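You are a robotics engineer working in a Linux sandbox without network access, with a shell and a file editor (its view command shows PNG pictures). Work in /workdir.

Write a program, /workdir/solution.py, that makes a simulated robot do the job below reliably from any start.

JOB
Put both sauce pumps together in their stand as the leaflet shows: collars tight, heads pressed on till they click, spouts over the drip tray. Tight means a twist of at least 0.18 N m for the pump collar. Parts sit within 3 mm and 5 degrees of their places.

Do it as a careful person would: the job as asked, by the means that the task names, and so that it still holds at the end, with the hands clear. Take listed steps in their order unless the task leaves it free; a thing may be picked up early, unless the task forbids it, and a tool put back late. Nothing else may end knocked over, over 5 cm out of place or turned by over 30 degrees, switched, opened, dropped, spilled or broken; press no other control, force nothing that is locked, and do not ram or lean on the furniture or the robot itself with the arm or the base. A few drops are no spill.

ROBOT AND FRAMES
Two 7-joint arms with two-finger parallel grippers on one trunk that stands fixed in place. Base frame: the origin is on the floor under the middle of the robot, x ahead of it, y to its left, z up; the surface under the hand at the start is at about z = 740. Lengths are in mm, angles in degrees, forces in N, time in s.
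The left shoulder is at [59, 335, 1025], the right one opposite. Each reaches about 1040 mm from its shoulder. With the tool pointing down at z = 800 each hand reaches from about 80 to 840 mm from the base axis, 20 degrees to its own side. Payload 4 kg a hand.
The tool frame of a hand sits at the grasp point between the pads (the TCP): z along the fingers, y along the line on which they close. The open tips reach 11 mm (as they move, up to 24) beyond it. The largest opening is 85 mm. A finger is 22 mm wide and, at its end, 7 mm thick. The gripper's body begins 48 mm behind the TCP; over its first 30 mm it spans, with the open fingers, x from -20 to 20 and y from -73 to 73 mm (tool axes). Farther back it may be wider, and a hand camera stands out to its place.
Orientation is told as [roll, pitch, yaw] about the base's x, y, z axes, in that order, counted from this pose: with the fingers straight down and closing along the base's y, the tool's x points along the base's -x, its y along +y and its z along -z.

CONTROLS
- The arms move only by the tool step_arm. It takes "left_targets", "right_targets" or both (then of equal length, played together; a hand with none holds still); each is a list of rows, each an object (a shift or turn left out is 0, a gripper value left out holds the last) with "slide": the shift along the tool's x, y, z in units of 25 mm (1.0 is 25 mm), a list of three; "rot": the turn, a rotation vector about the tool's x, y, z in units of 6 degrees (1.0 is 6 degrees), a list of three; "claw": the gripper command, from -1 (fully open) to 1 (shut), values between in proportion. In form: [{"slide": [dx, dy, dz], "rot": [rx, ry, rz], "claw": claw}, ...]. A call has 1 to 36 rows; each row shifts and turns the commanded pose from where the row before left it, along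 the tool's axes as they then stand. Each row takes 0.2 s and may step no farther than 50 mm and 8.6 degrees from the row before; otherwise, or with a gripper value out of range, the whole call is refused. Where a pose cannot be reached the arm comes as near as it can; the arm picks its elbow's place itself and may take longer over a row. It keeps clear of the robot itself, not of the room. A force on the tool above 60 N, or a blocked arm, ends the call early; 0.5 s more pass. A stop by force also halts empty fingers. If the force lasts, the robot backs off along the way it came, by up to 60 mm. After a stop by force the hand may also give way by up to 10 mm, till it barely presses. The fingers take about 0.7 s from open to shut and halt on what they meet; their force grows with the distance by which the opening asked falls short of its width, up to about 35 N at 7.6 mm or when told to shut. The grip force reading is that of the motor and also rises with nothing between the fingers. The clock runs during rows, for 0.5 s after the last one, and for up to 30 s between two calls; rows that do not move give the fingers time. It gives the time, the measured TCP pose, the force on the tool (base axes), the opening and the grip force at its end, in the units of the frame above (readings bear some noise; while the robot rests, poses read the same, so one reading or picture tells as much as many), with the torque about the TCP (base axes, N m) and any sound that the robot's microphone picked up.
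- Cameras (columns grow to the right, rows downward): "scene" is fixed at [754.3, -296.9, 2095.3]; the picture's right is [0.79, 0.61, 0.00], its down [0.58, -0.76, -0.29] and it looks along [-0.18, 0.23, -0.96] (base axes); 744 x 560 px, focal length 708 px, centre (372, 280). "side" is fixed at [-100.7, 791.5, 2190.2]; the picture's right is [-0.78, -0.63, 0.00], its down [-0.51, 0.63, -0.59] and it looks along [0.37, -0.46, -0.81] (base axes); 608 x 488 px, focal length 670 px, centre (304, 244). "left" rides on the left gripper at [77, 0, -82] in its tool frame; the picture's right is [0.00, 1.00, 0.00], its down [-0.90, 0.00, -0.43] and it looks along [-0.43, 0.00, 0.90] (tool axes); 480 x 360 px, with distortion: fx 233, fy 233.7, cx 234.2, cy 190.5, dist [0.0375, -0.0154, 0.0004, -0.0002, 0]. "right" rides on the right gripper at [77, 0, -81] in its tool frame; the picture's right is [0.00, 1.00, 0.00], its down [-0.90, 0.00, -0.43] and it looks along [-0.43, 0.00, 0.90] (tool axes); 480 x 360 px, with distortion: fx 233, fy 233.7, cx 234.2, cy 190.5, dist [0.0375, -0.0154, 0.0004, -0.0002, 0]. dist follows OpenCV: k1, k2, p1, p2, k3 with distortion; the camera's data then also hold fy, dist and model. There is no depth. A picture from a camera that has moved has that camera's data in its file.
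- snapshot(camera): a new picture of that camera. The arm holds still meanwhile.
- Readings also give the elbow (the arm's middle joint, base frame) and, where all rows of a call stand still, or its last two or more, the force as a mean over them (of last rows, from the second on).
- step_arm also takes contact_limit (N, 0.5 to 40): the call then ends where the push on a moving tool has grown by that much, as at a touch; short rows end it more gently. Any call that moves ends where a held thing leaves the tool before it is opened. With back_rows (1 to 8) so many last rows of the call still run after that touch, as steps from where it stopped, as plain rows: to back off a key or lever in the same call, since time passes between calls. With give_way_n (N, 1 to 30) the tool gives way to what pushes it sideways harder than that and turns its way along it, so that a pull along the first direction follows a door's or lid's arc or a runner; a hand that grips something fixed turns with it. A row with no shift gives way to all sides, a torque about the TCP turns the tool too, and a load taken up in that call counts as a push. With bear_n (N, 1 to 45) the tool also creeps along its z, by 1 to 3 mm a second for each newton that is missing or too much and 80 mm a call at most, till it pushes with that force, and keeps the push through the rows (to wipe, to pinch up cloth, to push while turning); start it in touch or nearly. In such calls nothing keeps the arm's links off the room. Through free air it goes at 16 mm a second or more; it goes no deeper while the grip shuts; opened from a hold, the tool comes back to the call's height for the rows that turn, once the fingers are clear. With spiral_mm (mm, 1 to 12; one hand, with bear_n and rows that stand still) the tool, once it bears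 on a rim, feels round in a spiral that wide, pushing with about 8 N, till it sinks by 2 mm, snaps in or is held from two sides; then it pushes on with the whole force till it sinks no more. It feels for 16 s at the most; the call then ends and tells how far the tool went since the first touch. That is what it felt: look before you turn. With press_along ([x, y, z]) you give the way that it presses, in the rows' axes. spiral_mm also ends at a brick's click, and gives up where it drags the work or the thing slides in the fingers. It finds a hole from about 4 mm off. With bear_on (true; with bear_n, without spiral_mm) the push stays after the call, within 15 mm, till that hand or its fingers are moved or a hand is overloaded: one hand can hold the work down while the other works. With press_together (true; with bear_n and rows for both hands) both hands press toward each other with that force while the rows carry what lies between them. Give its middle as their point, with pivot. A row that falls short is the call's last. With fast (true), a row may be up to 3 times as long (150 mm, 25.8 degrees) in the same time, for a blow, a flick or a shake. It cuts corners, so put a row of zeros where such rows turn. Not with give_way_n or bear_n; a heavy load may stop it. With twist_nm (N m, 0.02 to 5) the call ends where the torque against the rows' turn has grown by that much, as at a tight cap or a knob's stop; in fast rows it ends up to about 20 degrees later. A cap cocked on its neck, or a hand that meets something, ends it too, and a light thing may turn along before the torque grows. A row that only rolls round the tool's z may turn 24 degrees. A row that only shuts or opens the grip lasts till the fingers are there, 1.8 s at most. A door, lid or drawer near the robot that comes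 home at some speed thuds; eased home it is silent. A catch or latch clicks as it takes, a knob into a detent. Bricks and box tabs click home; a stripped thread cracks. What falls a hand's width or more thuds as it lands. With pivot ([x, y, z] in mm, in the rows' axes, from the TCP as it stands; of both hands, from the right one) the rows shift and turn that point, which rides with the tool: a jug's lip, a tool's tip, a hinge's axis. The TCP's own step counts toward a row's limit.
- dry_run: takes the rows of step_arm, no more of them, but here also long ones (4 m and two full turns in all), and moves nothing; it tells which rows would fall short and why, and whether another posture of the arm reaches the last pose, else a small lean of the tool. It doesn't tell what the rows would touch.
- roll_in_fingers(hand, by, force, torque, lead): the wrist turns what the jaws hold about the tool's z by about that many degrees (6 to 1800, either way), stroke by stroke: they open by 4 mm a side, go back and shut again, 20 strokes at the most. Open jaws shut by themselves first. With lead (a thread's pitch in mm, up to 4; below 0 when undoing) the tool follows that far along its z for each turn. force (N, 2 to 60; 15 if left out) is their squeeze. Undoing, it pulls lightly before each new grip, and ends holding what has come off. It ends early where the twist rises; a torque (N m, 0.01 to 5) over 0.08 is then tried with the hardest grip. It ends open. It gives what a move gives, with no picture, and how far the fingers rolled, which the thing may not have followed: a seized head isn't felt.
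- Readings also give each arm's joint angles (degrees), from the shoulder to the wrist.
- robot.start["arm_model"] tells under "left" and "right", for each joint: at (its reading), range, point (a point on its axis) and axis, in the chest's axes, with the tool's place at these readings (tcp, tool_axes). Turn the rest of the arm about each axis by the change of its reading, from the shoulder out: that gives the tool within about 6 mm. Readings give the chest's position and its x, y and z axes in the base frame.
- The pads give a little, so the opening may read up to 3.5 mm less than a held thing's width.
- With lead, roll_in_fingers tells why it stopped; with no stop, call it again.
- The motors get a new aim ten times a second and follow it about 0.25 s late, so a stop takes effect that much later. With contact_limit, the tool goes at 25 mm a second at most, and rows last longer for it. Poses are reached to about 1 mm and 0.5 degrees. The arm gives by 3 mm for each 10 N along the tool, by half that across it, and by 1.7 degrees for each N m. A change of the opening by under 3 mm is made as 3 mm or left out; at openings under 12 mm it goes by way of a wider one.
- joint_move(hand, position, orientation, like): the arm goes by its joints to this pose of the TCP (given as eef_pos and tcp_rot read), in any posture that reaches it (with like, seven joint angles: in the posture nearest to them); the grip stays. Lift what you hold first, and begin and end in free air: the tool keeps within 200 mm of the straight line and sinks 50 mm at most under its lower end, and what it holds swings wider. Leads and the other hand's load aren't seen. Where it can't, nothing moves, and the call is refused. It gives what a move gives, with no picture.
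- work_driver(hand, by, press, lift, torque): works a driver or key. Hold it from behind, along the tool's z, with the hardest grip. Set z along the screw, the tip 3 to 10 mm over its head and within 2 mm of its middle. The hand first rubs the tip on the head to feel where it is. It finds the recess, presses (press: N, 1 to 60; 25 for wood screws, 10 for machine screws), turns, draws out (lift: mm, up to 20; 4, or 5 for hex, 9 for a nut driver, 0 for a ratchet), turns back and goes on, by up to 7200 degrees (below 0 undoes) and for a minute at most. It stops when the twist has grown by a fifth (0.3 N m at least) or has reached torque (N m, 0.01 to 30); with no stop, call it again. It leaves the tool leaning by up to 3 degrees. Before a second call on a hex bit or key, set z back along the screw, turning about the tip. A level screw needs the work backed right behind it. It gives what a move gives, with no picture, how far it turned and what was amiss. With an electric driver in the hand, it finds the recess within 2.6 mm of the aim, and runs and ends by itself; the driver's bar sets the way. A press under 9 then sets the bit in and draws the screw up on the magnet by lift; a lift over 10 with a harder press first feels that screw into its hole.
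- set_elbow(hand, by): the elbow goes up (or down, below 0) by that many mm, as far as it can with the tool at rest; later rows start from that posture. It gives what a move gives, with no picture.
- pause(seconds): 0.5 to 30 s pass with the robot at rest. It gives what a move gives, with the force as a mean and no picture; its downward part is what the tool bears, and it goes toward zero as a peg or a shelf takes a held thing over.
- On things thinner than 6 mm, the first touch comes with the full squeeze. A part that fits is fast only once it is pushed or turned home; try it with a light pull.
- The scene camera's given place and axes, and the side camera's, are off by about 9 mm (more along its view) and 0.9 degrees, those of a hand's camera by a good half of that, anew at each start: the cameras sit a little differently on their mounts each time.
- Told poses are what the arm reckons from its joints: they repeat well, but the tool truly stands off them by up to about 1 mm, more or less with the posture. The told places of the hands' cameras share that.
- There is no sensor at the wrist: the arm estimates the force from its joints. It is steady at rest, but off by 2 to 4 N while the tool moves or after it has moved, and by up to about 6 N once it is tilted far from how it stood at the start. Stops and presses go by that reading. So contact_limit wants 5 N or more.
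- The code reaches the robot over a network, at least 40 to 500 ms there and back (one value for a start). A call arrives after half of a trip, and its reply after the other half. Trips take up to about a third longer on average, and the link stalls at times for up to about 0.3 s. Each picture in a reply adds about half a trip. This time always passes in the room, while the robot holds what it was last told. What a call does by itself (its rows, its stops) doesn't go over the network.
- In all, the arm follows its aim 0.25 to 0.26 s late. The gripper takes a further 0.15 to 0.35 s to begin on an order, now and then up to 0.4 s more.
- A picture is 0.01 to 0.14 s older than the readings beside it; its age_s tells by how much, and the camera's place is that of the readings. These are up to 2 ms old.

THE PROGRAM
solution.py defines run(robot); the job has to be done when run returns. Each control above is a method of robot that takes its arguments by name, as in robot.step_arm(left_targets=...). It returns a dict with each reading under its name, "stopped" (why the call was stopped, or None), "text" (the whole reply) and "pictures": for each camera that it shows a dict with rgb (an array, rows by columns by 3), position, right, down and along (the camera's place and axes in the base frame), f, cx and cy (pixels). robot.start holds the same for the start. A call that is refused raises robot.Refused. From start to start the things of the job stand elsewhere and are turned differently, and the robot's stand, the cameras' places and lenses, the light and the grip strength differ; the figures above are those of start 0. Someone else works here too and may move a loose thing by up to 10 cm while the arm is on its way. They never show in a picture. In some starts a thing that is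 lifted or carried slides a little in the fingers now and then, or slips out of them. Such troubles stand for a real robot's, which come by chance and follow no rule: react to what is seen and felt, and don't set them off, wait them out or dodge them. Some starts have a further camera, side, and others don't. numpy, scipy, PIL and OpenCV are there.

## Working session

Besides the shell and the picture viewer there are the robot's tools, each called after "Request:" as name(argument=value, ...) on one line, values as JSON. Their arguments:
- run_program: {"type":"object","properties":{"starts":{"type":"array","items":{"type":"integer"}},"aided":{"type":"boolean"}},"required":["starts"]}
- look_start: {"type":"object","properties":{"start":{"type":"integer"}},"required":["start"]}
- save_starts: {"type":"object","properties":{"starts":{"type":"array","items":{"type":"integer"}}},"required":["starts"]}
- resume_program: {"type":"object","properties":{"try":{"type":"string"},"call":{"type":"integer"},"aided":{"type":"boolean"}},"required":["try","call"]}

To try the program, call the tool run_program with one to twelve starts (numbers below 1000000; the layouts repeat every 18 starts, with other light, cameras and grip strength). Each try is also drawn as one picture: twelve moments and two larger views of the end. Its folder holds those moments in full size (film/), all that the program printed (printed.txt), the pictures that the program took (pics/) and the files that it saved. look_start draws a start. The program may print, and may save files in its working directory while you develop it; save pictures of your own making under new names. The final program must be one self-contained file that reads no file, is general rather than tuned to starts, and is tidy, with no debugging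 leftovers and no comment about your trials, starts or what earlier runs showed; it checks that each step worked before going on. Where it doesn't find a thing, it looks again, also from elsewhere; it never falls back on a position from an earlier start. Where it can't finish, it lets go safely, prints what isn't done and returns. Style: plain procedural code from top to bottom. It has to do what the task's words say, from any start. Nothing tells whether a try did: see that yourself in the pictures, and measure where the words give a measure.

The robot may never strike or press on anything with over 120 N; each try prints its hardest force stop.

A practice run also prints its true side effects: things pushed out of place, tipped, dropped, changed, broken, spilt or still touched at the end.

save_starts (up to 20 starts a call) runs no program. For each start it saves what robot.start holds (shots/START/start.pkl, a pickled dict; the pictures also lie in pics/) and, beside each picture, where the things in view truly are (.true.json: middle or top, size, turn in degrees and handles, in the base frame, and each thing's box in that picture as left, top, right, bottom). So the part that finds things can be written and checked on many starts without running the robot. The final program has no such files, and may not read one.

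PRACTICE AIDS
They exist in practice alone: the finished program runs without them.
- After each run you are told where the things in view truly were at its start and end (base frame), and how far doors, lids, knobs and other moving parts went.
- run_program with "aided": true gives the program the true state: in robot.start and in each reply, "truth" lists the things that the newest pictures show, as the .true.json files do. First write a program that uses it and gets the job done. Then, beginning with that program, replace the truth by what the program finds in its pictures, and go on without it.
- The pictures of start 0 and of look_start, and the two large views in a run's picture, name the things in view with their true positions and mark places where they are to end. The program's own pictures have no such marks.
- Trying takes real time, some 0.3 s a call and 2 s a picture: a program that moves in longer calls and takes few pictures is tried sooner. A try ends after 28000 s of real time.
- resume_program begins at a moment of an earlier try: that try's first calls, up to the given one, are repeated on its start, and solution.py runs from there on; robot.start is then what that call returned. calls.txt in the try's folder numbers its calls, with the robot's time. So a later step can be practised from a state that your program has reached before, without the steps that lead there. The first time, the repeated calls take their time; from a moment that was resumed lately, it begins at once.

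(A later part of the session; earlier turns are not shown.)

```bash
cd /workdir && cat src/c_shape.py src/d_see.py
```

```text
# ---------------------------------------------------------------- shapes

def box(width, depth, bottom, top, x=0.0, y=0.0, edges='tbs', hole=None):
    """A solid; edges names those that show in pictures: top, bottom, sides."""
    return dict(T=shift(x, y, (bottom + top) / 2), half=np.array([width, depth, top - bottom]) / 2,
                round=False, edges=edges, hole=hole)


def rod(radius, bottom, top, x=0.0, y=0.0, edges='tbs', hole=None):
    return dict(box(2 * radius, 2 * radius, bottom, top, x, y, edges, hole), round=True)


def pipe(radius, start, end):
    start, end = np.array(start, float), np.array(end, float)
    return dict(rod(radius, 0, norm(end - start), edges='s'), T=frame(X, unit(end - start), (start + end) / 2))


def rectangle(width, depth, z, x, y):
    return box(width, depth, z, z, x, y, 't')


def line(a, b, gap):
    count = max(2, int(norm(b - a) / gap))
    return a + np.outer(np.arange(count) + 0.5, b - a) / count, np.tile(unit(b - a), (count, 1))


def creases(solid, gap):
    """Points on the sharp edges of a solid, with the directions of these edges."""
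    a, b, c = solid['half']
    levels = [z for z, name in ((c, 't'), (-c, 'b')) if name in solid['edges']]
    pieces = []
    if solid['round']:
        t = np.linspace(0, 2 * np.pi, max(12, int(2 * np.pi * a / gap)), endpoint=False)
        ring = np.c_[np.cos(t), np.sin(t), 0 * t]
        pieces += [(a * ring + z * Z, np.cross(Z, ring)) for z in levels]
    else:
        corners = np.array([[a, b, 0], [-a, b, 0], [-a, -b, 0], [a, -b, 0]])
        for i, corner in enumerate(corners):
            pieces += [line(corner + z * Z, corners[i - 1] + z * Z, gap) for z in levels]
            if 's' in solid['edges']:
                pieces.append(line(corner - c * Z, corner + c * Z, gap))
    return [(apply(solid['T'], p), t @ solid['T'][:3, :3].T) for p, t in pieces]


def filling(solid, gap, inset):
    """A lattice of points through a solid, kept back from its outer faces by inset."""
    half = np.maximum(solid['half'] - inset, 0)
    steps = [np.linspace(-h, h, 1 + int(np.ceil(2 * h / gap))) for h in half]
    points = np.stack(np.meshgrid(*steps), -1).reshape(-1, 3)
    if solid['round']:
        points[:, :2] *= (abs(points[:, :2]).max(1) / (norm(points[:, :2], axis=1) + 1e-9))[:, None]
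    points = apply(solid['T'], points)
    if solid['hole']:
        hole = solid['hole']
        local = abs(apply(inv(hole['T']), points)) / (hole['half'] + 1e-6)
        across = norm(local[:, :2], axis=1) if hole['round'] else local[:, :2].max(1)
        points = points[(across >= 1) | (local[:, 2] > 1)]
    return points


def spread(points, count=60):
    """So many of the points, each as far as can be from those before it."""
    chosen, distance = [0], np.inf
    while len(chosen) < count:
        distance = np.minimum(distance, norm(points - points[chosen[-1]], axis=1))
        chosen.append(distance.argmax())
    return points[chosen]


def shape(solids, gap=2.0, ball=False):
    holes = [s['hole'] or box(0, 0, 0, 0) for s in solids]
    pieces = [piece for s in solids for q in (s, s['hole']) if q for piece in creases(q, gap)]
    both = solids + holes
    inside = np.vstack([filling(s, max(3, s['half'].max() / 12), 2) for s in solids])
    whole = np.vstack([filling(s, max(5, s['half'].max() / 7), 0) for s in solids])
    return dict(solids=solids, gap=gap, ball=ball, creases=pieces,
                into=inv(np.array([s['T'] for s in both])), half=np.array([s['half'] for s in both]),
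                round=np.array([s['round'] for s in both]),
                inside=spread(inside), bulk=whole, middle=whole.mean(0),
                corners=np.vstack([apply(s['T'], s['half'] * lattice(*[(-1, 1)] * 3)) for s in solids]))


def hidden(model, points, eye):
    """Which points the model hides from the eye; both are given in the model's frame."""
    count = len(model['solids'])
    half = (model['half'] + np.repeat([-0.08, 0.08], count)[:, None]).clip(0)[:, None]
    p = points @ model['into'][:, :3, :3].transpose(0, 2, 1) + model['into'][:, None, :3, 3]
    d = (model['into'][:, :3, :3] @ eye + model['into'][:, :3, 3])[:, None] - p + 1e-9
    near, far = -p / d - half / abs(d), -p / d + half / abs(d)
    a = d[..., 0] ** 2 + d[..., 1] ** 2
    b = (p[..., 0] * d[..., 0] + p[..., 1] * d[..., 1]) / a
    root = np.sqrt((b * b - (p[..., 0] ** 2 + p[..., 1] ** 2 - half[..., 0] ** 2) / a).clip(0))
    circle = model['round'][:, None]
    enter = np.maximum(np.where(circle, -b - root, np.maximum(near[..., 0], near[..., 1])), near[..., 2]).clip(0)
    leave = np.minimum(np.where(circle, -b + root, np.minimum(far[..., 0], far[..., 1])), far[..., 2]).clip(None, 1)
    in_hole = np.minimum(leave[:count], leave[count:]) - np.maximum(enter[:count], enter[count:])
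    return (leave[:count] - enter[:count] - in_hole.clip(0) > 1e-4).any(0)


def clearance(model, points):
    """How far each of the points, given in the model's frame, lies outside it; holes count as filled."""
    count = len(model['solids'])
    p = abs(points @ model['into'][:count, :3, :3].transpose(0, 2, 1) + model['into'][:count, None, :3, 3])
    p[model['round'][:count], :, :2] = norm(p[model['round'][:count], :, :2], axis=2, keepdims=True) * [1, 0]
    p -= model['half'][:count, None]
    return (norm(p.clip(0), axis=2) + p.max(2).clip(None, 0)).min(0)


def outline(model, eye):
    """The model's edges as the eye sees them: points and directions."""
    if model['ball']:
        along = unit(eye)
        facing = frame(unit(np.cross(along, X + 0.01 * Y)), along, (0, 0, 0))
        return creases(dict(rod(7, 0, 0, edges='t'), T=facing), 1.5)[0]
    pieces = list(model['creases'])
    for solid, into in zip(model['solids'], model['into']):
        if solid['round'] and 's' in solid['edges']:
            radius, _, half = solid['half']
            x, y, _ = apply(into, eye)
            for sign in (1, -1):
                t = np.arctan2(y, x) + sign * np.arccos(min(1, radius / np.hypot(x, y)))
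                ends = apply(solid['T'], np.array([[radius * np.cos(t), radius * np.sin(t), z] for z in (-half, half)]))
                pieces.append(line(*ends, model['gap']))
    points, directions = (np.vstack(column) for column in zip(*pieces))
    seen = ~hidden(model, points, eye)
    return points[seen], directions[seen]


def fingertip(width):
    """How far the fingers reach beyond the TCP."""
    return np.sqrt(57.5 ** 2 - (np.clip(width, 0, 86) / 2 - 5.5) ** 2) - 33


def gripper(shut, opened):
    """The space that the hand takes while its fingers go between two openings; the first nine boxes show in its pictures."""
    tip, inner, outer = fingertip(shut), shut / 2, opened / 2
    back = fingertip(opened)
    fingers = [box(across, outer + out - inner + inward, rear, front, y=side * (outer + out + inner - inward) / 2)
               for across, inward, out, rear, front in ((22, 0, 7, back - 7, tip), (22, 0, 13, back - 38, tip - 7),
                                                        (39, 8, 15, back - 55, tip - 38), (27, 0, 31, back - 68, tip - 44))
               for side in (1, -1)]
    return fingers + [box(39, 2 * min(outer + 48, 73), -95, back - 68), box(76, 88, -150, -85),
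                      box(26, 60, -120, -76, x=-45), box(62, 34, -112, -73, x=69),
                      box(135, 100, -180, -143, x=18), box(104, 104, -370, -150)]


POCKET_X, POCKET_Y, TRAY_Y = 48.0, 37.2, -53.8
JAR = shape([box(54, 74, 0, 78, hole=box(48.7, 69.5, 3, 78))], 3)
SHAPE = {
    'stand': shape([box(181, 163.6, 0, 8.3, edges='t'), rectangle(155.3, 46.5, 12.2, 0, TRAY_Y),
                    box(159.3, 51.4, 8.3, 12.2, 0, TRAY_Y, '', box(151.4, 42.7, 8.3, 12.2, 0, TRAY_Y, 'b'))] +
                   [s for x in (-POCKET_X, POCKET_X) for s in (
                       box(66.1, 86, 8.3, 45, x, POCKET_Y, hole=box(56.2, 76, 8.3, 45, x, POCKET_Y, 'b')),
                       rectangle(59.7, 79.5, 45, x, POCKET_Y), rectangle(65.1, 16.9, 8.4, x, -16.9))], 4),
    'strawberry jar': JAR,
    'chocolate jar': JAR,
    'lid': shape([box(47, 67, 0, 6), box(58, 78, 6, 8.3, edges='tb'), rod(15.6, 8.3, 24, hole=rod(12, 0, 24))]),
    'barrel': shape([rod(10.9, 0, 85), rod(15, 85, 93, hole=rod(8.7, 85, 93, edges='t'))]),
    'ball': shape([rod(6, -5, 5, edges='')], ball=True),
    'plunger': shape([rod(6.4, 0, 13), rod(5.8, 13, 62.8, edges='s'), rod(13.5, 62.8, 66.5),
                      rod(5.6, 66.5, 91), rod(4, 91, 102)]),
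    'collar': shape([rod(21, 0, 26.6, hole=rod(7, 0, 26.6, edges='t'))]),
    'head': shape([rod(11.7, 0, 22), rod(17, 22, 26.3), pipe(3.8, (0, -11.7, 17), (0, -83.6, 14.3)),
                   pipe(3.8, (0, -83.6, 14.3), (0, -85.5, 4.2))]),
    'tray': shape([box(149.3, 39.8, 0.8, 17)], 3),
}
for hand in HANDS:
    out = 65 * SIDE[hand]
    SHAPE[hand + ' mat'] = shape([box(328, 207, 0, 10, edges='t'), rod(9, 10, 14, 15, -out, 't', rod(6, 10, 14, 15, -out, 't')),
                                  rod(16, 10, 38, 15, out, 'ts', rod(12, 10, 38, 15, out, 't')),
                                  rod(12.5, 10, 38, 15, 0, 'ts', rod(8, 10, 38, 15, 0, 't'))], 3)

# ---------------------------------------------------------------- pictures

mount = {}      # each hand camera's pose in its tool frame


def make_view(picture, hand, tool_pose, width):
    K = np.array([[picture['f'], 0, picture['cx']], [0, picture.get('fy', picture['f']), picture['cy']], [0, 0, 1]])
    rgb = np.asarray(picture['rgb'], np.uint8)
    maps = cv2.initUndistortRectifyMap(K, np.array(picture.get('dist', np.zeros(5)), float), None, K,
                                       rgb.shape[1::-1], cv2.CV_32FC1)
    rgb = cv2.remap(rgb, *maps, cv2.INTER_CUBIC, borderMode=cv2.BORDER_REPLICATE)
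    smooth = cv2.GaussianBlur(rgb.astype(np.float32), (0, 0), 0.6)
    mixed = smooth @ np.array([[0.33, 0.8, 0.4], [0.34, -0.8, 0.4], [0.33, 0, -0.8]], np.float32)
    gx, gy = cv2.Scharr(mixed, -1, 1, 0, scale=1 / 32), cv2.Scharr(mixed, -1, 0, 1, scale=1 / 32)
    tensor = np.dstack([(gx * gx).sum(2), (gx * gy).sum(2), (gy * gy).sum(2)])
    tensor /= (cv2.GaussianBlur(smooth.mean(2), (0, 0), 8)[..., None] + 30) ** 2
    told = shift(*picture['position'])
    told[:3, :3] = Rotation.from_matrix(np.array([picture[k] for k in ('right', 'down', 'along')]).T).as_matrix()
    mount.setdefault(hand, inv(tool_pose) @ told)
    lines = np.dstack([tensor[..., 0] - tensor[..., 2], 2 * tensor[..., 1]])
    lines = cv2.GaussianBlur(lines / (norm(lines, axis=2, keepdims=True) + 0.03 ** 2), (0, 0), 1.0)
    return dict(hand=hand, K=K, own=np.eye(4), tool=tool_pose, rgb=rgb, tensor=tensor, lines=lines,
                fingers=shape(gripper(width, width + 1)[:9], 1000))


def camera(view):
    return view['tool'] @ mount[view['hand']] @ view['own']


def project(view, points):
    """Pixels of points given in the camera's frame."""
    K = view['K']
    return points[..., :2] / np.maximum(points[..., 2:], 1) * [K[0, 0], K[1, 1]] + K[:2, 2]


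def sample(image, pixels, how=cv2.INTER_LINEAR):
    return cv2.remap(image, pixels.astype(np.float32), None, how)


def body(kind, pose):
    return dict(kind=kind, T=pose)


def middle(thing):
    return apply(thing['T'], SHAPE[thing['kind']]['middle'])


def bulk(thing):
    return apply(thing['T'], SHAPE[thing['kind']]['bulk'])


def visible_edges(view, thing, others=()):
    """The thing's edge points that the view shows: in its own frame, as pixels, and their normals there."""
    cam = camera(view)
    relative = inv(cam) @ thing['T']
    points, directions = outline(SHAPE[thing['kind']], inv(relative)[:3, 3])
    pixels = project(view, apply(relative, points))
    keep = (pixels > 4).all(1) & (pixels < np.array(view['rgb'].shape[1::-1]) - 5).all(1)
    covers = [(view['fingers'], view['tool'])] + [(SHAPE[o['kind']], o['T']) for o in others if o is not thing]
    for model, pose in covers:
        if keep.any():
            keep[keep] = ~hidden(model, apply(inv(pose) @ thing['T'], points[keep]), apply(inv(pose), cam[:3, 3]))
    points, pixels = points[keep], pixels[keep]
    along = unit(project(view, apply(relative, points + 0.1 * directions[keep])) - pixels)
    return points, pixels, along[:, ::-1] * [1, -1]


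def match_edges(view, pixels, normals, blur):
    """For each pixel, how far along its normal the picture has an edge, and how surely."""
    steps = np.arange(-int(3 * blur + 2), int(3 * blur + 2) + 0.1, 0.5)
    J = sample(view['tensor'], pixels[:, None] + steps[:, None] * normals[:, None], cv2.INTER_CUBIC)
    nx, ny = normals[:, :1], normals[:, 1:]
    across = J[..., 0] * nx ** 2 + 2 * J[..., 1] * nx * ny + J[..., 2] * ny ** 2
    strength = (across - 4 * (J[..., 0] + J[..., 2] - across)).clip(0)[:, 1:-1]
    g = np.sqrt(across.clip(1e-9))
    a, b, c = g[:, :-2], g[:, 1:-1], g[:, 2:]
    peak = (b > a) & (b >= c)
    place = steps[1:-1] + np.where(peak, 0.25 * (a - c) / np.minimum(a - 2 * b + c, -1e-9), 0)
    weight = peak * strength / (strength + 0.02 ** 2) * np.exp(-0.5 * (place / blur) ** 2)
    total = weight.sum(1)
    return (weight * place).sum(1) / (total + 1e-9), total


def edge_equations(view, thing, others, blur):
    """Pixel errors of a thing's edges, their weights, and how they change as the thing or the camera moves."""
    points, pixels, normals = visible_edges(view, thing, others)
    if len(points) < 5:
        return np.zeros(0), np.zeros(0), np.zeros((0, 6)), np.zeros((0, 6))
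    errors, sureness = match_edges(view, pixels, normals, blur)
    relative = inv(camera(view)) @ thing['T']
    seen = apply(relative, points)
    g = normals * view['K'].diagonal()[:2] / seen[:, 2:]
    g = np.c_[g, -(g * seen[:, :2]).sum(1) / seen[:, 2]]
    h = g @ relative[:3, :3]
    return (errors, sureness, np.c_[h, np.radians(np.cross(points, h))], -np.c_[g, np.radians(np.cross(seen, g))])


def fit(thing, views, blurs, slack, others=(), home=None, about=None):
    """Moves a thing onto its edges in the views and returns the share of its outline that they bear out.

    slack tells how far (mm and degrees, in the frame about) it is expected to lie from the pose home.
    """
    home = thing['T'] if home is None else home
    M = inv(shift(*middle(thing)) if about is None else about) @ thing['T']
    carry = np.block([[M[:3, :3], np.radians(np.cross(M[:3, 3], M[:3, :3], axisb=0).T)], [np.zeros((3, 3)), M[:3, :3]]])
    prior = carry.T @ np.diag(1 / np.array(slack, float) ** 2) @ carry
    support = 0.0
    for blur in blurs:
        errors, sureness, J, _ = (np.concatenate(c) for c in zip(*(edge_equations(v, thing, others, blur) for v in views)))
        if len(errors) < 8:
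            return 0.0
        weights = sureness / (sureness + 0.15) / (0.6 + 0.3 * blur) ** 2
        pull = J.T @ (weights * errors) + prior @ motion(inv(thing['T']) @ home)
        thing['T'] = thing['T'] @ nudge(np.linalg.solve(J.T @ (J * weights[:, None]) + prior, pull))
        support = np.minimum(sureness, 1).mean()
    return support


def shifted_pixels(view, points, shifts):
    """Pixels (shift, point) of points in the base frame under each of the shifts."""
    into = view['K'] @ inv(camera(view))[:3]
    a, b = (points @ into[:, :3].T + into[:, 3]).astype(np.float32), (shifts @ into[:, :3].T).astype(np.float32)
    depth = np.maximum(a[:, 2] + b[:, 2:], 1)
    return cv2.merge([(a[:, i] + b[:, i:i + 1]) / depth for i in (0, 1)])


def edge_scores(thing, views, shifts, others=(), most=70):
    """How well the thing's edges lie along those of the views, under each of the shifts."""
    total, count = np.zeros(len(shifts)), 20
    for view in views:
        points, _, normals = visible_edges(view, thing, others)
        if len(points) > 5:
            every = 1 + len(points) // most
            points, (nx, ny) = points[::every], normals[::every].T
            lines = sample(view['lines'], shifted_pixels(view, apply(thing['T'], points), shifts))
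            total += lines.reshape(len(shifts), -1) @ np.c_[nx * nx - ny * ny, 2 * nx * ny].ravel().astype(np.float32)
            count += len(points)
    return total / count


def calibrate(views, stand):
    """Fits the stand together with the cameras' mounts, the arms' biases and each view's own small error."""
    homes = [stand['T']] + [mount[hand] for hand in HANDS] + [np.eye(4)] * (2 + len(views))
    poses = homes[:5] + [view['own'] for view in views]
    told = [view['tool'] for view in views]
    slacks = [(20, 20, 0.5, 0.2, 0.2, 5)] + [(4, 4, 8, 0.4, 0.4, 0.4)] * 2 + [(1, 1, 0.5, 0.01, 0.01, 0.01)] * 2
    prior = 1 / np.ravel(slacks + [(0.4, 0.4, 0.4, 0.06, 0.06, 0.06)] * len(views)) ** 2
    for blur in (1, 1, 1, 0.7, 0.7, 0.7):
        A = np.diag(prior)
        b = prior * np.concatenate([motion(inv(pose) @ home) for pose, home in zip(poses, homes)])
        for i, view in enumerate(views, 5):
            errors, sureness, by_stand, by_camera = edge_equations(view, stand, (), blur)
            weights = sureness / (sureness + 0.15) / (1 + 0.5 * blur) ** 2
            J = np.c_[by_stand, by_camera, -by_stand[:, :3] @ stand['T'][:3, :3].T, 0 * by_stand[:, 3:], by_camera]
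            side = HANDS.index(view['hand'])
            at = (6 * np.array([[0], [1 + side], [3 + side], [i]]) + np.arange(6)).ravel()
            A[np.ix_(at, at)] += J.T @ (J * weights[:, None])
            b[at] += J.T @ (weights * errors)
        poses = [pose @ nudge(d) for pose, d in zip(poses, np.linalg.solve(A, b).reshape(-1, 6))]
        stand['T'] = poses[0]
        mount.update(zip(HANDS, poses[1:3]))
        bias.update(zip(HANDS, poses[3:5]))
        for view, T, own in zip(views, told, poses[5:]):
            view.update(tool=bias[view['hand']] @ T, own=own)


def spot(stand, view):
    """Where a view that may be well off its told place shows the stand: the support and the pose."""
    shifts = lattice(np.arange(-24, 25, 2), np.arange(-24, 25, 2), np.arange(-10, 11, 5))
    tries = []
    for yaw in (-2, 0, 2):
        seen = body('stand', stand['T'] @ turn(Z, yaw))
        seen['T'] = shift(*shifts[edge_scores(seen, [view], shifts, most=200).argmax()]) @ seen['T']
        tries.append((fit(seen, [view], (2, 1.5, 1.5, 1, 1, 1, 0.7, 0.7), (5, 5, 5, 0.6, 0.6, 2)), seen['T']))
    return max(tries, key=lambda t: t[0])
```

```bash
cd /workdir && cat src/e_find.py
```

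```text
# ---------------------------------------------------------------- colours

# Each material's red against green, blue against green and brightness, as logarithms and
# relative to the wood of the table; then the spreads of the three.
PAINTS = {
    'wood': [(0, 0, 0, 0.04, 0.07, 0.4)],
    'mat': [(-0.32, 0.38, 0, 0.022, 0.022, 0.45)],
    'grey': [(-0.235, 0.335, -0.3, 0.022, 0.025, 0.9), (-0.235, 0.33, -1.7, 0.06, 0.06, 0.5)],
    'cream': [(-0.21, 0.28, 0.25, 0.025, 0.03, 0.45)],
    'red': [(1.3, 0.35, -1.9, 0.45, 0.25, 0.7), (0.3, 0.33, -0.7, 0.3, 0.07, 0.5)],
    'brown': [(0.33, -0.08, -1.5, 0.14, 0.12, 0.6), (-0.03, 0.2, -0.8, 0.1, 0.07, 0.4)],
    'blue': [(-0.75, 0.85, -0.5, 0.22, 0.2, 0.5)],
}
wood = {}       # the table's colour in each camera


def balance_white(view):
    light = np.log(view['rgb'][:230:2, ::2].reshape(-1, 3) + 4.0)
    red, green, blue = light.T
    light = light[(red - green > 0.1) & (green - blue > 0.25) & (green > 3.6)]
    wood[view['hand']] = np.median(light - light[:, 1:2], 0) + np.median(light[:, 1])


def paints(view):
    """For each material, how likely each pixel shows it (at half size); 'any' is 0 where the hand is in the way."""
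    if 'paints' not in view:
        light = np.log(cv2.pyrDown(view['rgb'].astype(np.float32)) + 4) - wood[view['hand']]
        tint = light @ np.array([[1, 0, 0], [-1, -1, 1], [0, 1, 0]])
        likely = {name: sum((1 + (((tint - row[:3]) / row[3:]) ** 2).sum(2) / 4) ** -4 / np.prod(row[3:]) for row in rows)
                  for name, rows in PAINTS.items()}
        free = np.ones(light.shape[:2], np.float32)
        free[:3] = 0
        for corners in apply(inv(camera(view)) @ view['tool'], view['fingers']['corners']).reshape(-1, 8, 3):
            cv2.fillConvexPoly(free, cv2.convexHull(np.int32(project(view, corners) / 2)), 0)
        total = sum(likely.values())
        share = {name: (free * p / total).astype(np.float32) for name, p in likely.items()}
        view['paints'] = dict(any=free, ground=share['wood'] + share['mat'], mat=share['mat'], red=share['red'], brown=share['brown'],
                              blue=share['blue'], pale=share['grey'] + share['cream'] + 0.4 * share['brown'])
    return view['paints']


def paint_share(views, paint, points, shifts):
    """For each shift and point, the share of the views that show this material there."""
    found, seen = 0, 0.2
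    for view in views:
        pixels = shifted_pixels(view, points, shifts) / 2
        found = found + sample(paints(view)[paint], pixels)
        seen = seen + sample(paints(view)['any'], pixels)
    return found / seen


# ---------------------------------------------------------------- finding things

# Each kind's material, the turn about its z that changes nothing, and the ways it can lie (turns about x and y).
KINDS = {
    'stand': ('pale', 360, [(0, 0)]),
    'left mat': ('mat', 360, [(0, 0)]),
    'right mat': ('mat', 360, [(0, 0)]),
    'strawberry jar': ('red', 180, [(0, 0), (90, 0), (0, 90), (180, 0)]),
    'chocolate jar': ('brown', 180, [(0, 0), (90, 0), (0, 90), (180, 0)]),
    'tray': ('pale', 180, [(0, 0), (90, 0), (180, 0)]),
    'lid': ('pale', 180, [(0, 0), (180, 0)]),
    'head': ('pale', 360, [(0, 0), (180, 0), (0, 76), (0, -76)]),
    'barrel': ('pale', 0, [(0, 0), (87, 0), (180, 0)]),
    'collar': ('pale', 0, [(0, 0), (90, 0), (180, 0)]),
    'plunger': ('pale', 0, [(0, 0), (84, 0)]),
    'ball': ('blue', 0, [(0, 0)]),
}
FLAT = ('stand', 'left mat', 'right mat')
BLURS = (1.5, 1.5, 1, 1, 0.7, 0.7)
FLUSH = (2, 2, 0.05, 0.02, 0.02, 2)     # the slack of a thing whose height is known and that stands straight
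CELL, CORNER, FAR_CORNER = 5.0, np.array([180, -570, TABLE + 5]), (870, 540)    # the grid over the table


def resting(kind, rest):
    """The pose of a thing that lies in this way with its middle over the origin."""
    thing = body(kind, turn(X, rest[0]) @ turn(Y, rest[1]))
    return shift(*-middle(thing)[:2], -bulk(thing)[:, 2].min()) @ thing['T']


def surroundings(thing):
    """Points within a thing, and points just beside it as seen from above."""
    inside = apply(thing['T'], SHAPE[thing['kind']]['inside'])
    points = np.vstack([bulk(thing)[::3] + 11 * turn(Z, a)[:3, 0] for a in range(0, 360, 45)])
    points = points[cKDTree(bulk(thing)[:, :2]).query(points[:, :2])[0] > 8]
    return inside, spread(points)


def guesses(kind, rest, volume, count):
    """The poses at which the form of a kind best fills a volume of its material."""
    found = []
    margin = 44
    padded = np.pad(volume, ((0, 0), (margin, margin), (margin, margin)))
    layers, rows, columns = volume.shape
    pose = resting(kind, rest)
    inside, beside = surroundings(body(kind, pose))
    period = KINDS[kind][1] if rest[0] % 180 == rest[1] == 0 else 360
    radius = min(norm(inside[:, :2], axis=1).max(), 110)
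    yaws = np.linspace(0, period, 1 + int(np.radians(period) * radius / 7), endpoint=False)
    for yaw in range(-10, 11, 2) if 'mat' in kind else yaws:
        score = np.zeros((rows, columns), np.float32)
        for points, weight in ((inside, 1 / 60), (beside, -0.6 / 60)):
            cells = np.rint(apply(turn(Z, yaw), points) / CELL).astype(int) + [margin, margin, 0]
            score += weight * sum(padded[min(k, layers - 1), i:i + rows, j:j + columns] for i, j, k in cells)
        for i, j in np.argwhere((score >= cv2.dilate(score, np.ones((5, 5)))) & (score > max(0.15, 0.4 * score.max()))):
            found.append((score[i, j], shift(*CORNER + CELL * np.array([i, j, 0])) @ turn(Z, yaw) @ pose))
    kept, forms = [], []
    for _, pose in sorted(found, key=lambda f: -f[0])[:30 * count]:
        form = apply(pose, SHAPE[kind]['inside'])
        if len(kept) < count and all(norm(form - other, axis=1).mean() > 13 for other in forms):
            kept.append(body(kind, pose))
            forms.append(form)
    return kept


def showing(views, thing, most=4):
    """The views that show the thing best."""
    points = apply(thing['T'], SHAPE[thing['kind']]['inside'])
    shares = [sample(paints(v)['any'], shifted_pixels(v, points, np.zeros((1, 3))) / 2).mean() for v in views]
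    worth = [share / norm(camera(v)[:3, 3] - points.mean(0)) for share, v in zip(shares, views)]
    return [views[i] for i in np.argsort(worth)[::-1][:most] if shares[i] > 0.3]


def colour_match(thing, views):
    inside, beside = (paint_share(views, KINDS[thing['kind']][0], p, np.zeros((1, 3))).mean() for p in surroundings(thing))
    return inside - 0.5 * beside


def overlap(thing, others):
    """Whether the thing would lie within one of the others or within the table."""
    points = apply(thing['T'], SHAPE[thing['kind']]['inside'])
    return points[:, 2].min() < TABLE - 4 or any(
        (clearance(SHAPE[o['kind']], apply(inv(o['T']), points)) < 0).mean() > 0.35 for o in others if o is not thing)


def turned(thing, rotation):
    """The thing turned about its middle by a rotation vector of the base frame."""
    return body(thing['kind'], shift(*middle(thing)) @ turn(rotation, 1) @ shift(*-middle(thing)) @ thing['T'])


def on_table(T):
    return frame(unit(T[:3, 0] * [1, 1, 0]), Z, (T[0, 3], T[1, 3], TABLE))


def levelled(thing, others):
    """The pose in which a thing would stand flat on the table or on a mat, if it nearly does."""
    level = on_table(thing['T'])
    if any(clearance(SHAPE[o['kind']], apply(inv(o['T']), level[None, :3, 3] + 5 * Z)) < 0 for o in others if 'mat' in o['kind']):
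        level = shift(z=10) @ level
    return level if angle(thing['T'][:3, 2], Z) < 5 and abs(thing['T'][2, 3] - level[2, 3]) < 4 else None


def settle(tries, views, others, reach=9):
    """Of rough poses of a thing, the one that the views bear out best after a fit."""
    shifts = lattice(np.linspace(-reach, reach, 11), np.linspace(-reach, reach, 11), (-5, 0, 5))
    ranked = []
    for thing in tries:
        scores = edge_scores(thing, showing(views, thing), shifts)
        ranked.append((scores.max(), body(thing['kind'], shift(*shifts[scores.argmax()]) @ thing['T'])))
    best = dict(score=0)
    for _, thing in sorted(ranked, key=lambda r: -r[0])[:4]:
        seen_in = showing(views, thing)
        if seen_in:
            near = [o for o in others if norm(middle(o) - middle(thing)) < 150]
            slack, home = (4, 4, 4, 4, 4, 4), thing['T']
            if thing['kind'] in FLAT:
                slack, home = (4, 4, 0.3, 0.05, 0.05, 4), on_table(home)
            support = fit(thing, seen_in, (1.5, 1.5, 1, 1, 1, 0.7, 0.7), slack, near, home)
            thing['parts'] = support, colour_match(thing, seen_in)
            thing['score'] = 0 if overlap(thing, near) else support + 0.3 * thing['parts'][1]
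            best = max(best, thing, key=lambda t: t['score'])
    return best


def wobbles(thing, size):
    """The thing turned both ways and, unless it always lies flat, tilted to six sides."""
    if thing['kind'] in FLAT:
        return [turned(thing, a * Z) for a in np.linspace(-size, size, 10) / 3]
    return [turned(thing, size * axis) for axis in [turn(Z, a)[:3, 0] for a in range(0, 360, 60)] + [Z / 2, -Z / 2]]


def polish(best, views, others):
    for _ in range(3):
        better = settle(wobbles(best, 7), views, others, 6) if best['score'] else best
        if better['score'] < best['score'] + 0.03:
            break
        best = better
    return best


def disc(size):
    return cv2.getStructuringElement(cv2.MORPH_ELLIPSE, (size, size))


def paint_volume(views, paint, layers=22):
    """The share of a material in a grid over the table: layers, then x, then y."""
    rows, columns = (np.arange(a, b, CELL) for a, b in zip(CORNER, FAR_CORNER))
    shifts = lattice(CORNER[2] + CELL * np.arange(layers), rows, [0])[:, [1, 2, 0]]
    return paint_share(views, paint, lattice([0], columns, [0]), shifts).reshape(layers, len(rows), -1)


def footprints(others, shape_of_map):
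    """A map of the table with 1 where one of these things stands."""
    covered = np.zeros(shape_of_map, np.uint8)
    for other in others:
        if 'mat' not in other['kind']:
            cv2.fillConvexPoly(covered, cv2.convexHull(np.int32(np.rint((bulk(other) - CORNER)[:, 1::-1] / CELL))), 1)
    return covered


def table_edges(views):
    """The grid cells of the table's near, right and left edges."""
    bare = paint_volume(views, 'ground', 1)[0] > 0.6
    near = np.argmax(bare.mean(1) > 0.4)
    across = np.flatnonzero(np.convolve(bare[near:near + 80].mean(0) > 0.4, np.ones(7), 'same') > 3.5)
    return near, across[0], across[-1]


def clutter_map(views, others):
    """Where something big that is no part of the job stands on the table."""
    ground = np.max([paint_volume([v], 'ground', 1)[0] for v in views], 0) > 0.5
    covered = np.uint8(~ground & (cv2.dilate(footprints(others, ground.shape), disc(5)) == 0))
    return covered & cv2.dilate(cv2.morphologyEx(covered, cv2.MORPH_OPEN, disc(19)), disc(11))


def search(kind, volume, views, others, doubt):
    """The best find of a kind; doubt is held against all ways of lying but upright."""
    def worth(thing):
        return thing['score'] and thing['score'] - doubt * (kind != 'ball' and thing['T'][2, 2] < 0.7)

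    volume = volume * (1 - footprints(others, volume.shape[1:]))
    if 'mat' in kind:
        volume *= SIDE[kind.split()[0]] * np.arange(CORNER[1], FAR_CORNER[1], CELL) > 0
    upright, *fallen = KINDS[kind][2]
    tries = guesses(kind, upright, volume, 6 if kind in FLAT else 40)
    best = settle(tries, views, others)
    if best['score'] < 0.8 and kind != 'ball':
        tilted = [t for thing in tries[:8] for t in wobbles(thing, 22 if kind == 'collar' else 13)]
        best = max(best, settle(tilted, views, others), key=worth)
    best = polish(best, views, others)
    for rest in fallen:
        if worth(best) < 1.05 - 2 * doubt:
            best = max(best, polish(settle(guesses(kind, rest, volume, 10), views, others), views, others), key=worth)
    return best
```

```bash
cd /workdir && cat src/f_plan.py
```

```text
# ---------------------------------------------------------------- room to move

things = []     # all that has been found; a part that is in its place has 'placed'
room = dict(clutter=np.zeros((0, 3)), wall=-480.0)
held = {}       # while something is carried: the grip, the part and how it sits in the tool frame
hand_models = {}
OPENING = 13    # how much wider than a part the fingers open


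def hand_model(width, spare=0):
    """The hand as it closes on something this wide, with its pads short of that by spare."""
    key = round(width), spare
    if key not in hand_models:
        hand_models[key] = shape(gripper(key[0] + spare, min(key[0] + OPENING, 85)), 1000)
    return hand_models[key]


def gap_to(model, T, points):
    """The least distance between a hand at this pose and any of the points, up to 25."""
    local = apply(inv(T), points)
    local = local[(local[:, 2] < 50) & (abs(local[:, 1]) < 100) & (abs(local[:, 0] - 22) < 103)]
    return min(clearance(model, local).min(), 25) if len(local) else 25


def gap_to_room(model, T):
    return min(gap_to(model, T, room['clutter']), apply(T, model['corners'])[:, 1].min() - room['wall'])


def gap(model, T, points):
    """The least distance between a hand and the points, the room, the table and what lies flat on it."""
    corners = apply(T, model['corners'])
    flat = [clearance(SHAPE[t['kind']], apply(inv(t['T']), corners)).min() for t in things if t['kind'] in FLAT]
    return min([gap_to(model, T, points), gap_to_room(model, T), corners[:, 2].min() - TABLE] + flat)


def obstacles(near, but=None):
    """Points of the things round a place."""
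    points = np.vstack([bulk(t) for t in things if t is not but])
    return points[(points[:, 2] > TABLE + 11) & (norm(points[:, :2] - near[:2], axis=1) < 380)]


def travel_level():
    return max([TABLE + 115] + [bulk(t)[:, 2].max() for t in things if t is not held.get('part')]) + 18


def raised(T, points, level):
    """Each pose lifted till all of these points of the tool frame lie over the level."""
    T = T.copy()
    T[..., 2, 3] = np.maximum(T[..., 2, 3], level - (T[..., 2, :3] @ points.T).min(-1))
    return T


def route(hand, start, goal, model, points, roll=None):
    """Up from the start, over all things and clear of the room, and down to the goal."""
    level = travel_level()
    first, last = raised(start, points, level), raised(goal, points, level)
    way = [first]
    for T in sweep(hand, first, last, roll)[:-1]:
        T = raised(T, points, level)
        for _ in range(12):
            if min(gap_to_room(model, T) - 12, apply(T, points)[:, 1].min() - room['wall'] - 12) > 0:
                break
            T = shift(*10 * unit((np.array([420, 0, 0]) - T[:3, 3]) * [1, 1, 0])) @ T
        way.append(T)
    return way + [last, goal]


def carried(hand):
    """The hand as it is now, and its outermost points together with those of its load."""
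    if held.get('hand') != hand:
        model = hand_model(reading[hand + '_width'] - OPENING)
        return model, model['corners']
    model = hand_model(reading[hand + '_width'])
    return model, np.vstack([model['corners'], apply(held['sits'], SHAPE[held['part']['kind']]['bulk'])])


def travel(hand, goal):
    roll = SIDE[hand] * reading[hand + '_joint angles'][6]
    stopped = move(hand, *route(hand, aim[hand], goal, *carried(hand), roll))
    keep_elbow_up(hand)
    return stopped


def camera_over(x, y, z, yaw, lean):
    """The tool pose that brings the camera to a point; with a lean of 25 it looks straight down."""
    return shift(x, y, z) @ turn(Z, yaw) @ turn(Y, lean) @ DOWN @ shift(-77, 0, 82)


def park(hand):
    T = camera_over(410, 340 * SIDE[hand], 1110, 180, 0)
    if norm(T - aim[hand]) > 10:
        travel(hand, T)


def take_turn(hand):
    """Clears the table for this hand."""
    park(OTHER[hand])


# ---------------------------------------------------------------- grips

STANDOFF = 55   # how far back along the fingers a grip begins


def grips(kind, point, width, yaws, tilts, depths, extra=0):
    """Ways to hold a part, each with the tool's pose in the part's frame.

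    The pads touch at the point, where the part is this wide, one of the depths behind the fingertips.
    The hand is tilted off the part's z by an angle between the two tilts, and turned about it by one of the yaws.
    """
    found = []
    for yaw, tilt, depth in itertools.product(yaws, range(-165, 181, 15), depths):
        T = shift(*point) @ turn(Z, yaw) @ turn(Y, tilt) @ DOWN @ shift(z=depth - fingertip(width))
        if tilts[0] <= abs(tilt) <= tilts[1] and gap_to(hand_model(width, 4), T, SHAPE[kind]['bulk']) > 1.2:
            found.append(dict(T=T, width=width, point=np.array(point, float),
                              price=min(abs(tilt) / 20, 3) + depths[0] - depth + extra))
    return found


JAR_GRIPS = grips('strawberry jar', (0, 0, 67), 54, [90], (0, 30), [12]) + \
    grips('strawberry jar', (0, 0, 67), 74, [0], (0, 30), [12], 2)
GRIPS = {
    'strawberry jar': JAR_GRIPS,
    'chocolate jar': JAR_GRIPS,
    'lid': grips('lid', (0, 0, 19), 32, range(0, 180, 15), (0, 30), [8, 5]),
    'barrel': grips('barrel', (0, 0, 89), 29.5, [0], (0, 75), [8, 5]) + grips('barrel', (0, 0, 40), 22, [0], (60, 120), [7], 2),
    'ball': [g for x in (0, 6, -6) for g in grips('ball', (x, 0, 0), 14, [0], (0, 0), [4.5, 3], abs(x) / 3)],
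    'plunger': grips('plunger', (0, 0, 83), 11, [0], (0, 90), [10, 6]),
    'collar': grips('collar', (0, 0, 17), 42, [0], (0, 45), [9, 6]),
    'head': grips('head', (0, 0, 24), 33.5, range(0, 360, 15), (0, 45), [11, 7]),
    'tray': grips('tray', (64, 0, 16.5), 41, [0, 180], (45, 60), [4]) +
    [g for x in (0, 45) for g in grips('tray', (x, 0, 12), 41, [0], (0, 15), [6])],
}


def symmetries(kind):
    """The turns that leave a part as it is."""
    tilts = (0, -15, 15, -30, 30) if kind == 'ball' else (0,)
    return np.array([turn(Z, a) @ turn(Y, tilt) for a in range(0, 360, KINDS[kind][1] or 15) for tilt in tilts])


def holds(part, pose, choices, seated=False):
    """For each of the numbered grips, the ways to hold the part at this pose, on the table or in its place.

    Each way has the tool's pose, the poses in which the hand comes and goes over all things, empty and loaded,
    and the poses close to things that it passes. They are sorted by their strain.
    """
    found, level, kind = {}, travel_level(), part['kind']
    turns, centre = symmetries(kind), middle(body(kind, pose))
    points = obstacles(centre, part)
    for number, grip in choices.items():
        hand, model = grip['hand'], hand_model(grip['width'])
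        load = np.vstack([model['corners'], apply(inv(grip['T']), SHAPE[kind]['corners'])])
        T = pose @ turns @ grip['T']
        back, waiting = T @ shift(z=-STANDOFF), T.copy()
        close = [T, shift(z=45) @ T]
        if seated:
            waiting[:, :3, 3] -= 45 * pose[:3, 1] if kind == 'tray' else 40 * unit(T[:, :3, 0] * [1, 1, 0])
            close = [T] + [shift(z=z) @ P for P in (back, waiting) for z in (15, 60, 105) if kind == 'tray']
        clear = [raised(back, model['corners'], level), raised(waiting, load, level), raised(T, load, level)]
        cost = strain(hand, np.array([T] + clear)).max(0) + 2 * (1 + T[:, 2, 2]) + grip['price'] / 2
        cost[T[:, 2, 2] > (0.1 if seated else -0.4)] = np.inf
        ways = [dict(strain=cost[i], pose=pose @ turns[i], symmetry=turns[i], tool=T[i], empty=clear[0][i], loaded=clear[1][i],
                     close=[P[i] for P in close], clear=[P[i] for P in clear], model=model, points=points, grip=grip)
                for i in np.argsort(cost) if cost[i] < np.inf]
        if ways:
            found[number] = ways
    return found


def crowding(way):
    """The price of how near the hand comes to things on this way."""
    least = 25
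    for T in way['close']:
        least = min(least, gap(way['model'], T, way['points']))
        if least < 0.5:
            return np.inf
    least = min([least] + [gap_to_room(way['model'], T) - 4 for T in way['clear']])
    return 12 * np.exp(-least / 3) if least >= 0.5 else np.inf


def cheapest(ways):
    best = dict(price=np.inf)
    for way in ways:
        if way['strain'] >= best['price'] - 0.3:
            break
        if 'price' not in way:
            way['price'] = way['strain'] + crowding(way)
        best = min(best, way, key=lambda w: w['price'])
    return best


def joined(part, starts, ends, count):
    """The cheapest plans that take a part from one pose to another with one grip."""
    plans = []
    for least, choice in sorted((starts[c][0]['strain'] + ends[c][0]['strain'], c) for c in starts if c in ends):
        if len(plans) >= count and least >= plans[count - 1]['price']:
            break
        start = cheapest(starts[choice])
        end = cheapest(ends[choice]) if start['price'] < np.inf else start
        if end['price'] < np.inf:
            plans.append(dict(price=start['price'] + end['price'], part=part, start=start, end=end))
            plans.sort(key=lambda plan: plan['price'])
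    return plans


def feasible(plan):
    """Asks the robot whether the arm can go the whole way of a plan."""
    a, b = plan['start'], plan['end']
    hand = a['grip']['hand']
    take_turn(hand)
    there = sweep(hand, aim[hand], a['empty'], SIDE[hand] * reading[hand + '_joint angles'][6])
    across = sweep(hand, a['loaded'], b['loaded'])
    return in_reach(hand, there[::1 + len(there) // 12] + [a['empty'], a['tool'], a['loaded']] +
                    across[::1 + len(across) // 12] + [b['loaded'], b['tool'], b['empty']])


def free_places(part):
    """Poses in which the part would lie level and apart from all else, in no particular order."""
    kind = part['kind']
    standing = np.vstack([bulk(t) for t in things if t is not part])
    standing = cKDTree(np.vstack([standing[standing[:, 2] > TABLE + 12], bulk(things[0]), room['clutter']])[:, :2])
    rests = [resting(kind, rest) for rest in KINDS[kind][2] if rest[0] != 180]
    places = lattice(range(340, 661, 40), range(-340, 341, 40), range(0, 360, 20), range(len(rests)))
    for x, y, yaw, rest in np.random.default_rng(0).permutation(places):
        pose = shift(x, y, TABLE) @ turn(Z, yaw) @ rests[int(rest)]
        points = apply(pose, SHAPE[kind]['inside'])
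        under = np.min([clearance(SHAPE[t['kind']], apply(inv(t['T']), points * [1, 1, 0] + (TABLE + 5) * Z))
                        for t in things if 'mat' in t['kind']], 0)
        if points[:, 0].min() > room['near'] + 15 and standing.query(points[:, :2])[0].min() > 25:
            if under.max() < -4 or under.min() > 12:
                yield shift(z=10 * (under.max() < 0)) @ pose


def usable(options):
    """The grips that have a free way."""
    return {number: ways[0]['grip'] for number, ways in options.items() if cheapest(ways)['price'] < np.inf}


def detours(part, starts, ends):
    """Plans that lay a part down where it can be taken anew for the goal."""
    takes, gives = usable(starts), usable(ends)
    plans = []
    for pose in itertools.islice(free_places(part), 400 * bool(takes and gives)):
        second = joined(part, holds(part, pose, gives), ends, 1)
        first = joined(part, starts, holds(part, pose, takes), 1) if second else []
        plans += [dict(plan, price=plan['price'] + second[0]['price'], detour=True) for plan in first[:1]]
        if len(plans) > 20:
            break
    return plans


def make_plan(parts, goal):
    """The best way to bring one of the parts to the goal, or else to where it can be taken anew for that."""
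    choices = dict(enumerate(dict(grip, hand=hand) for hand in HANDS for grip in GRIPS[parts[0]['kind']]))
    options = [(part, holds(part, part['T'], {n: g for n, g in choices.items() if SIDE[g['hand']] * middle(part)[1] > -110}),
                holds(part, goal, choices, True)) for part in parts]
    for planner in (lambda *option: joined(*option, 8), detours):
        for plan in sorted([plan for option in options for plan in planner(*option)], key=lambda plan: plan['price']):
            if feasible(plan):
                return plan
    return None
```

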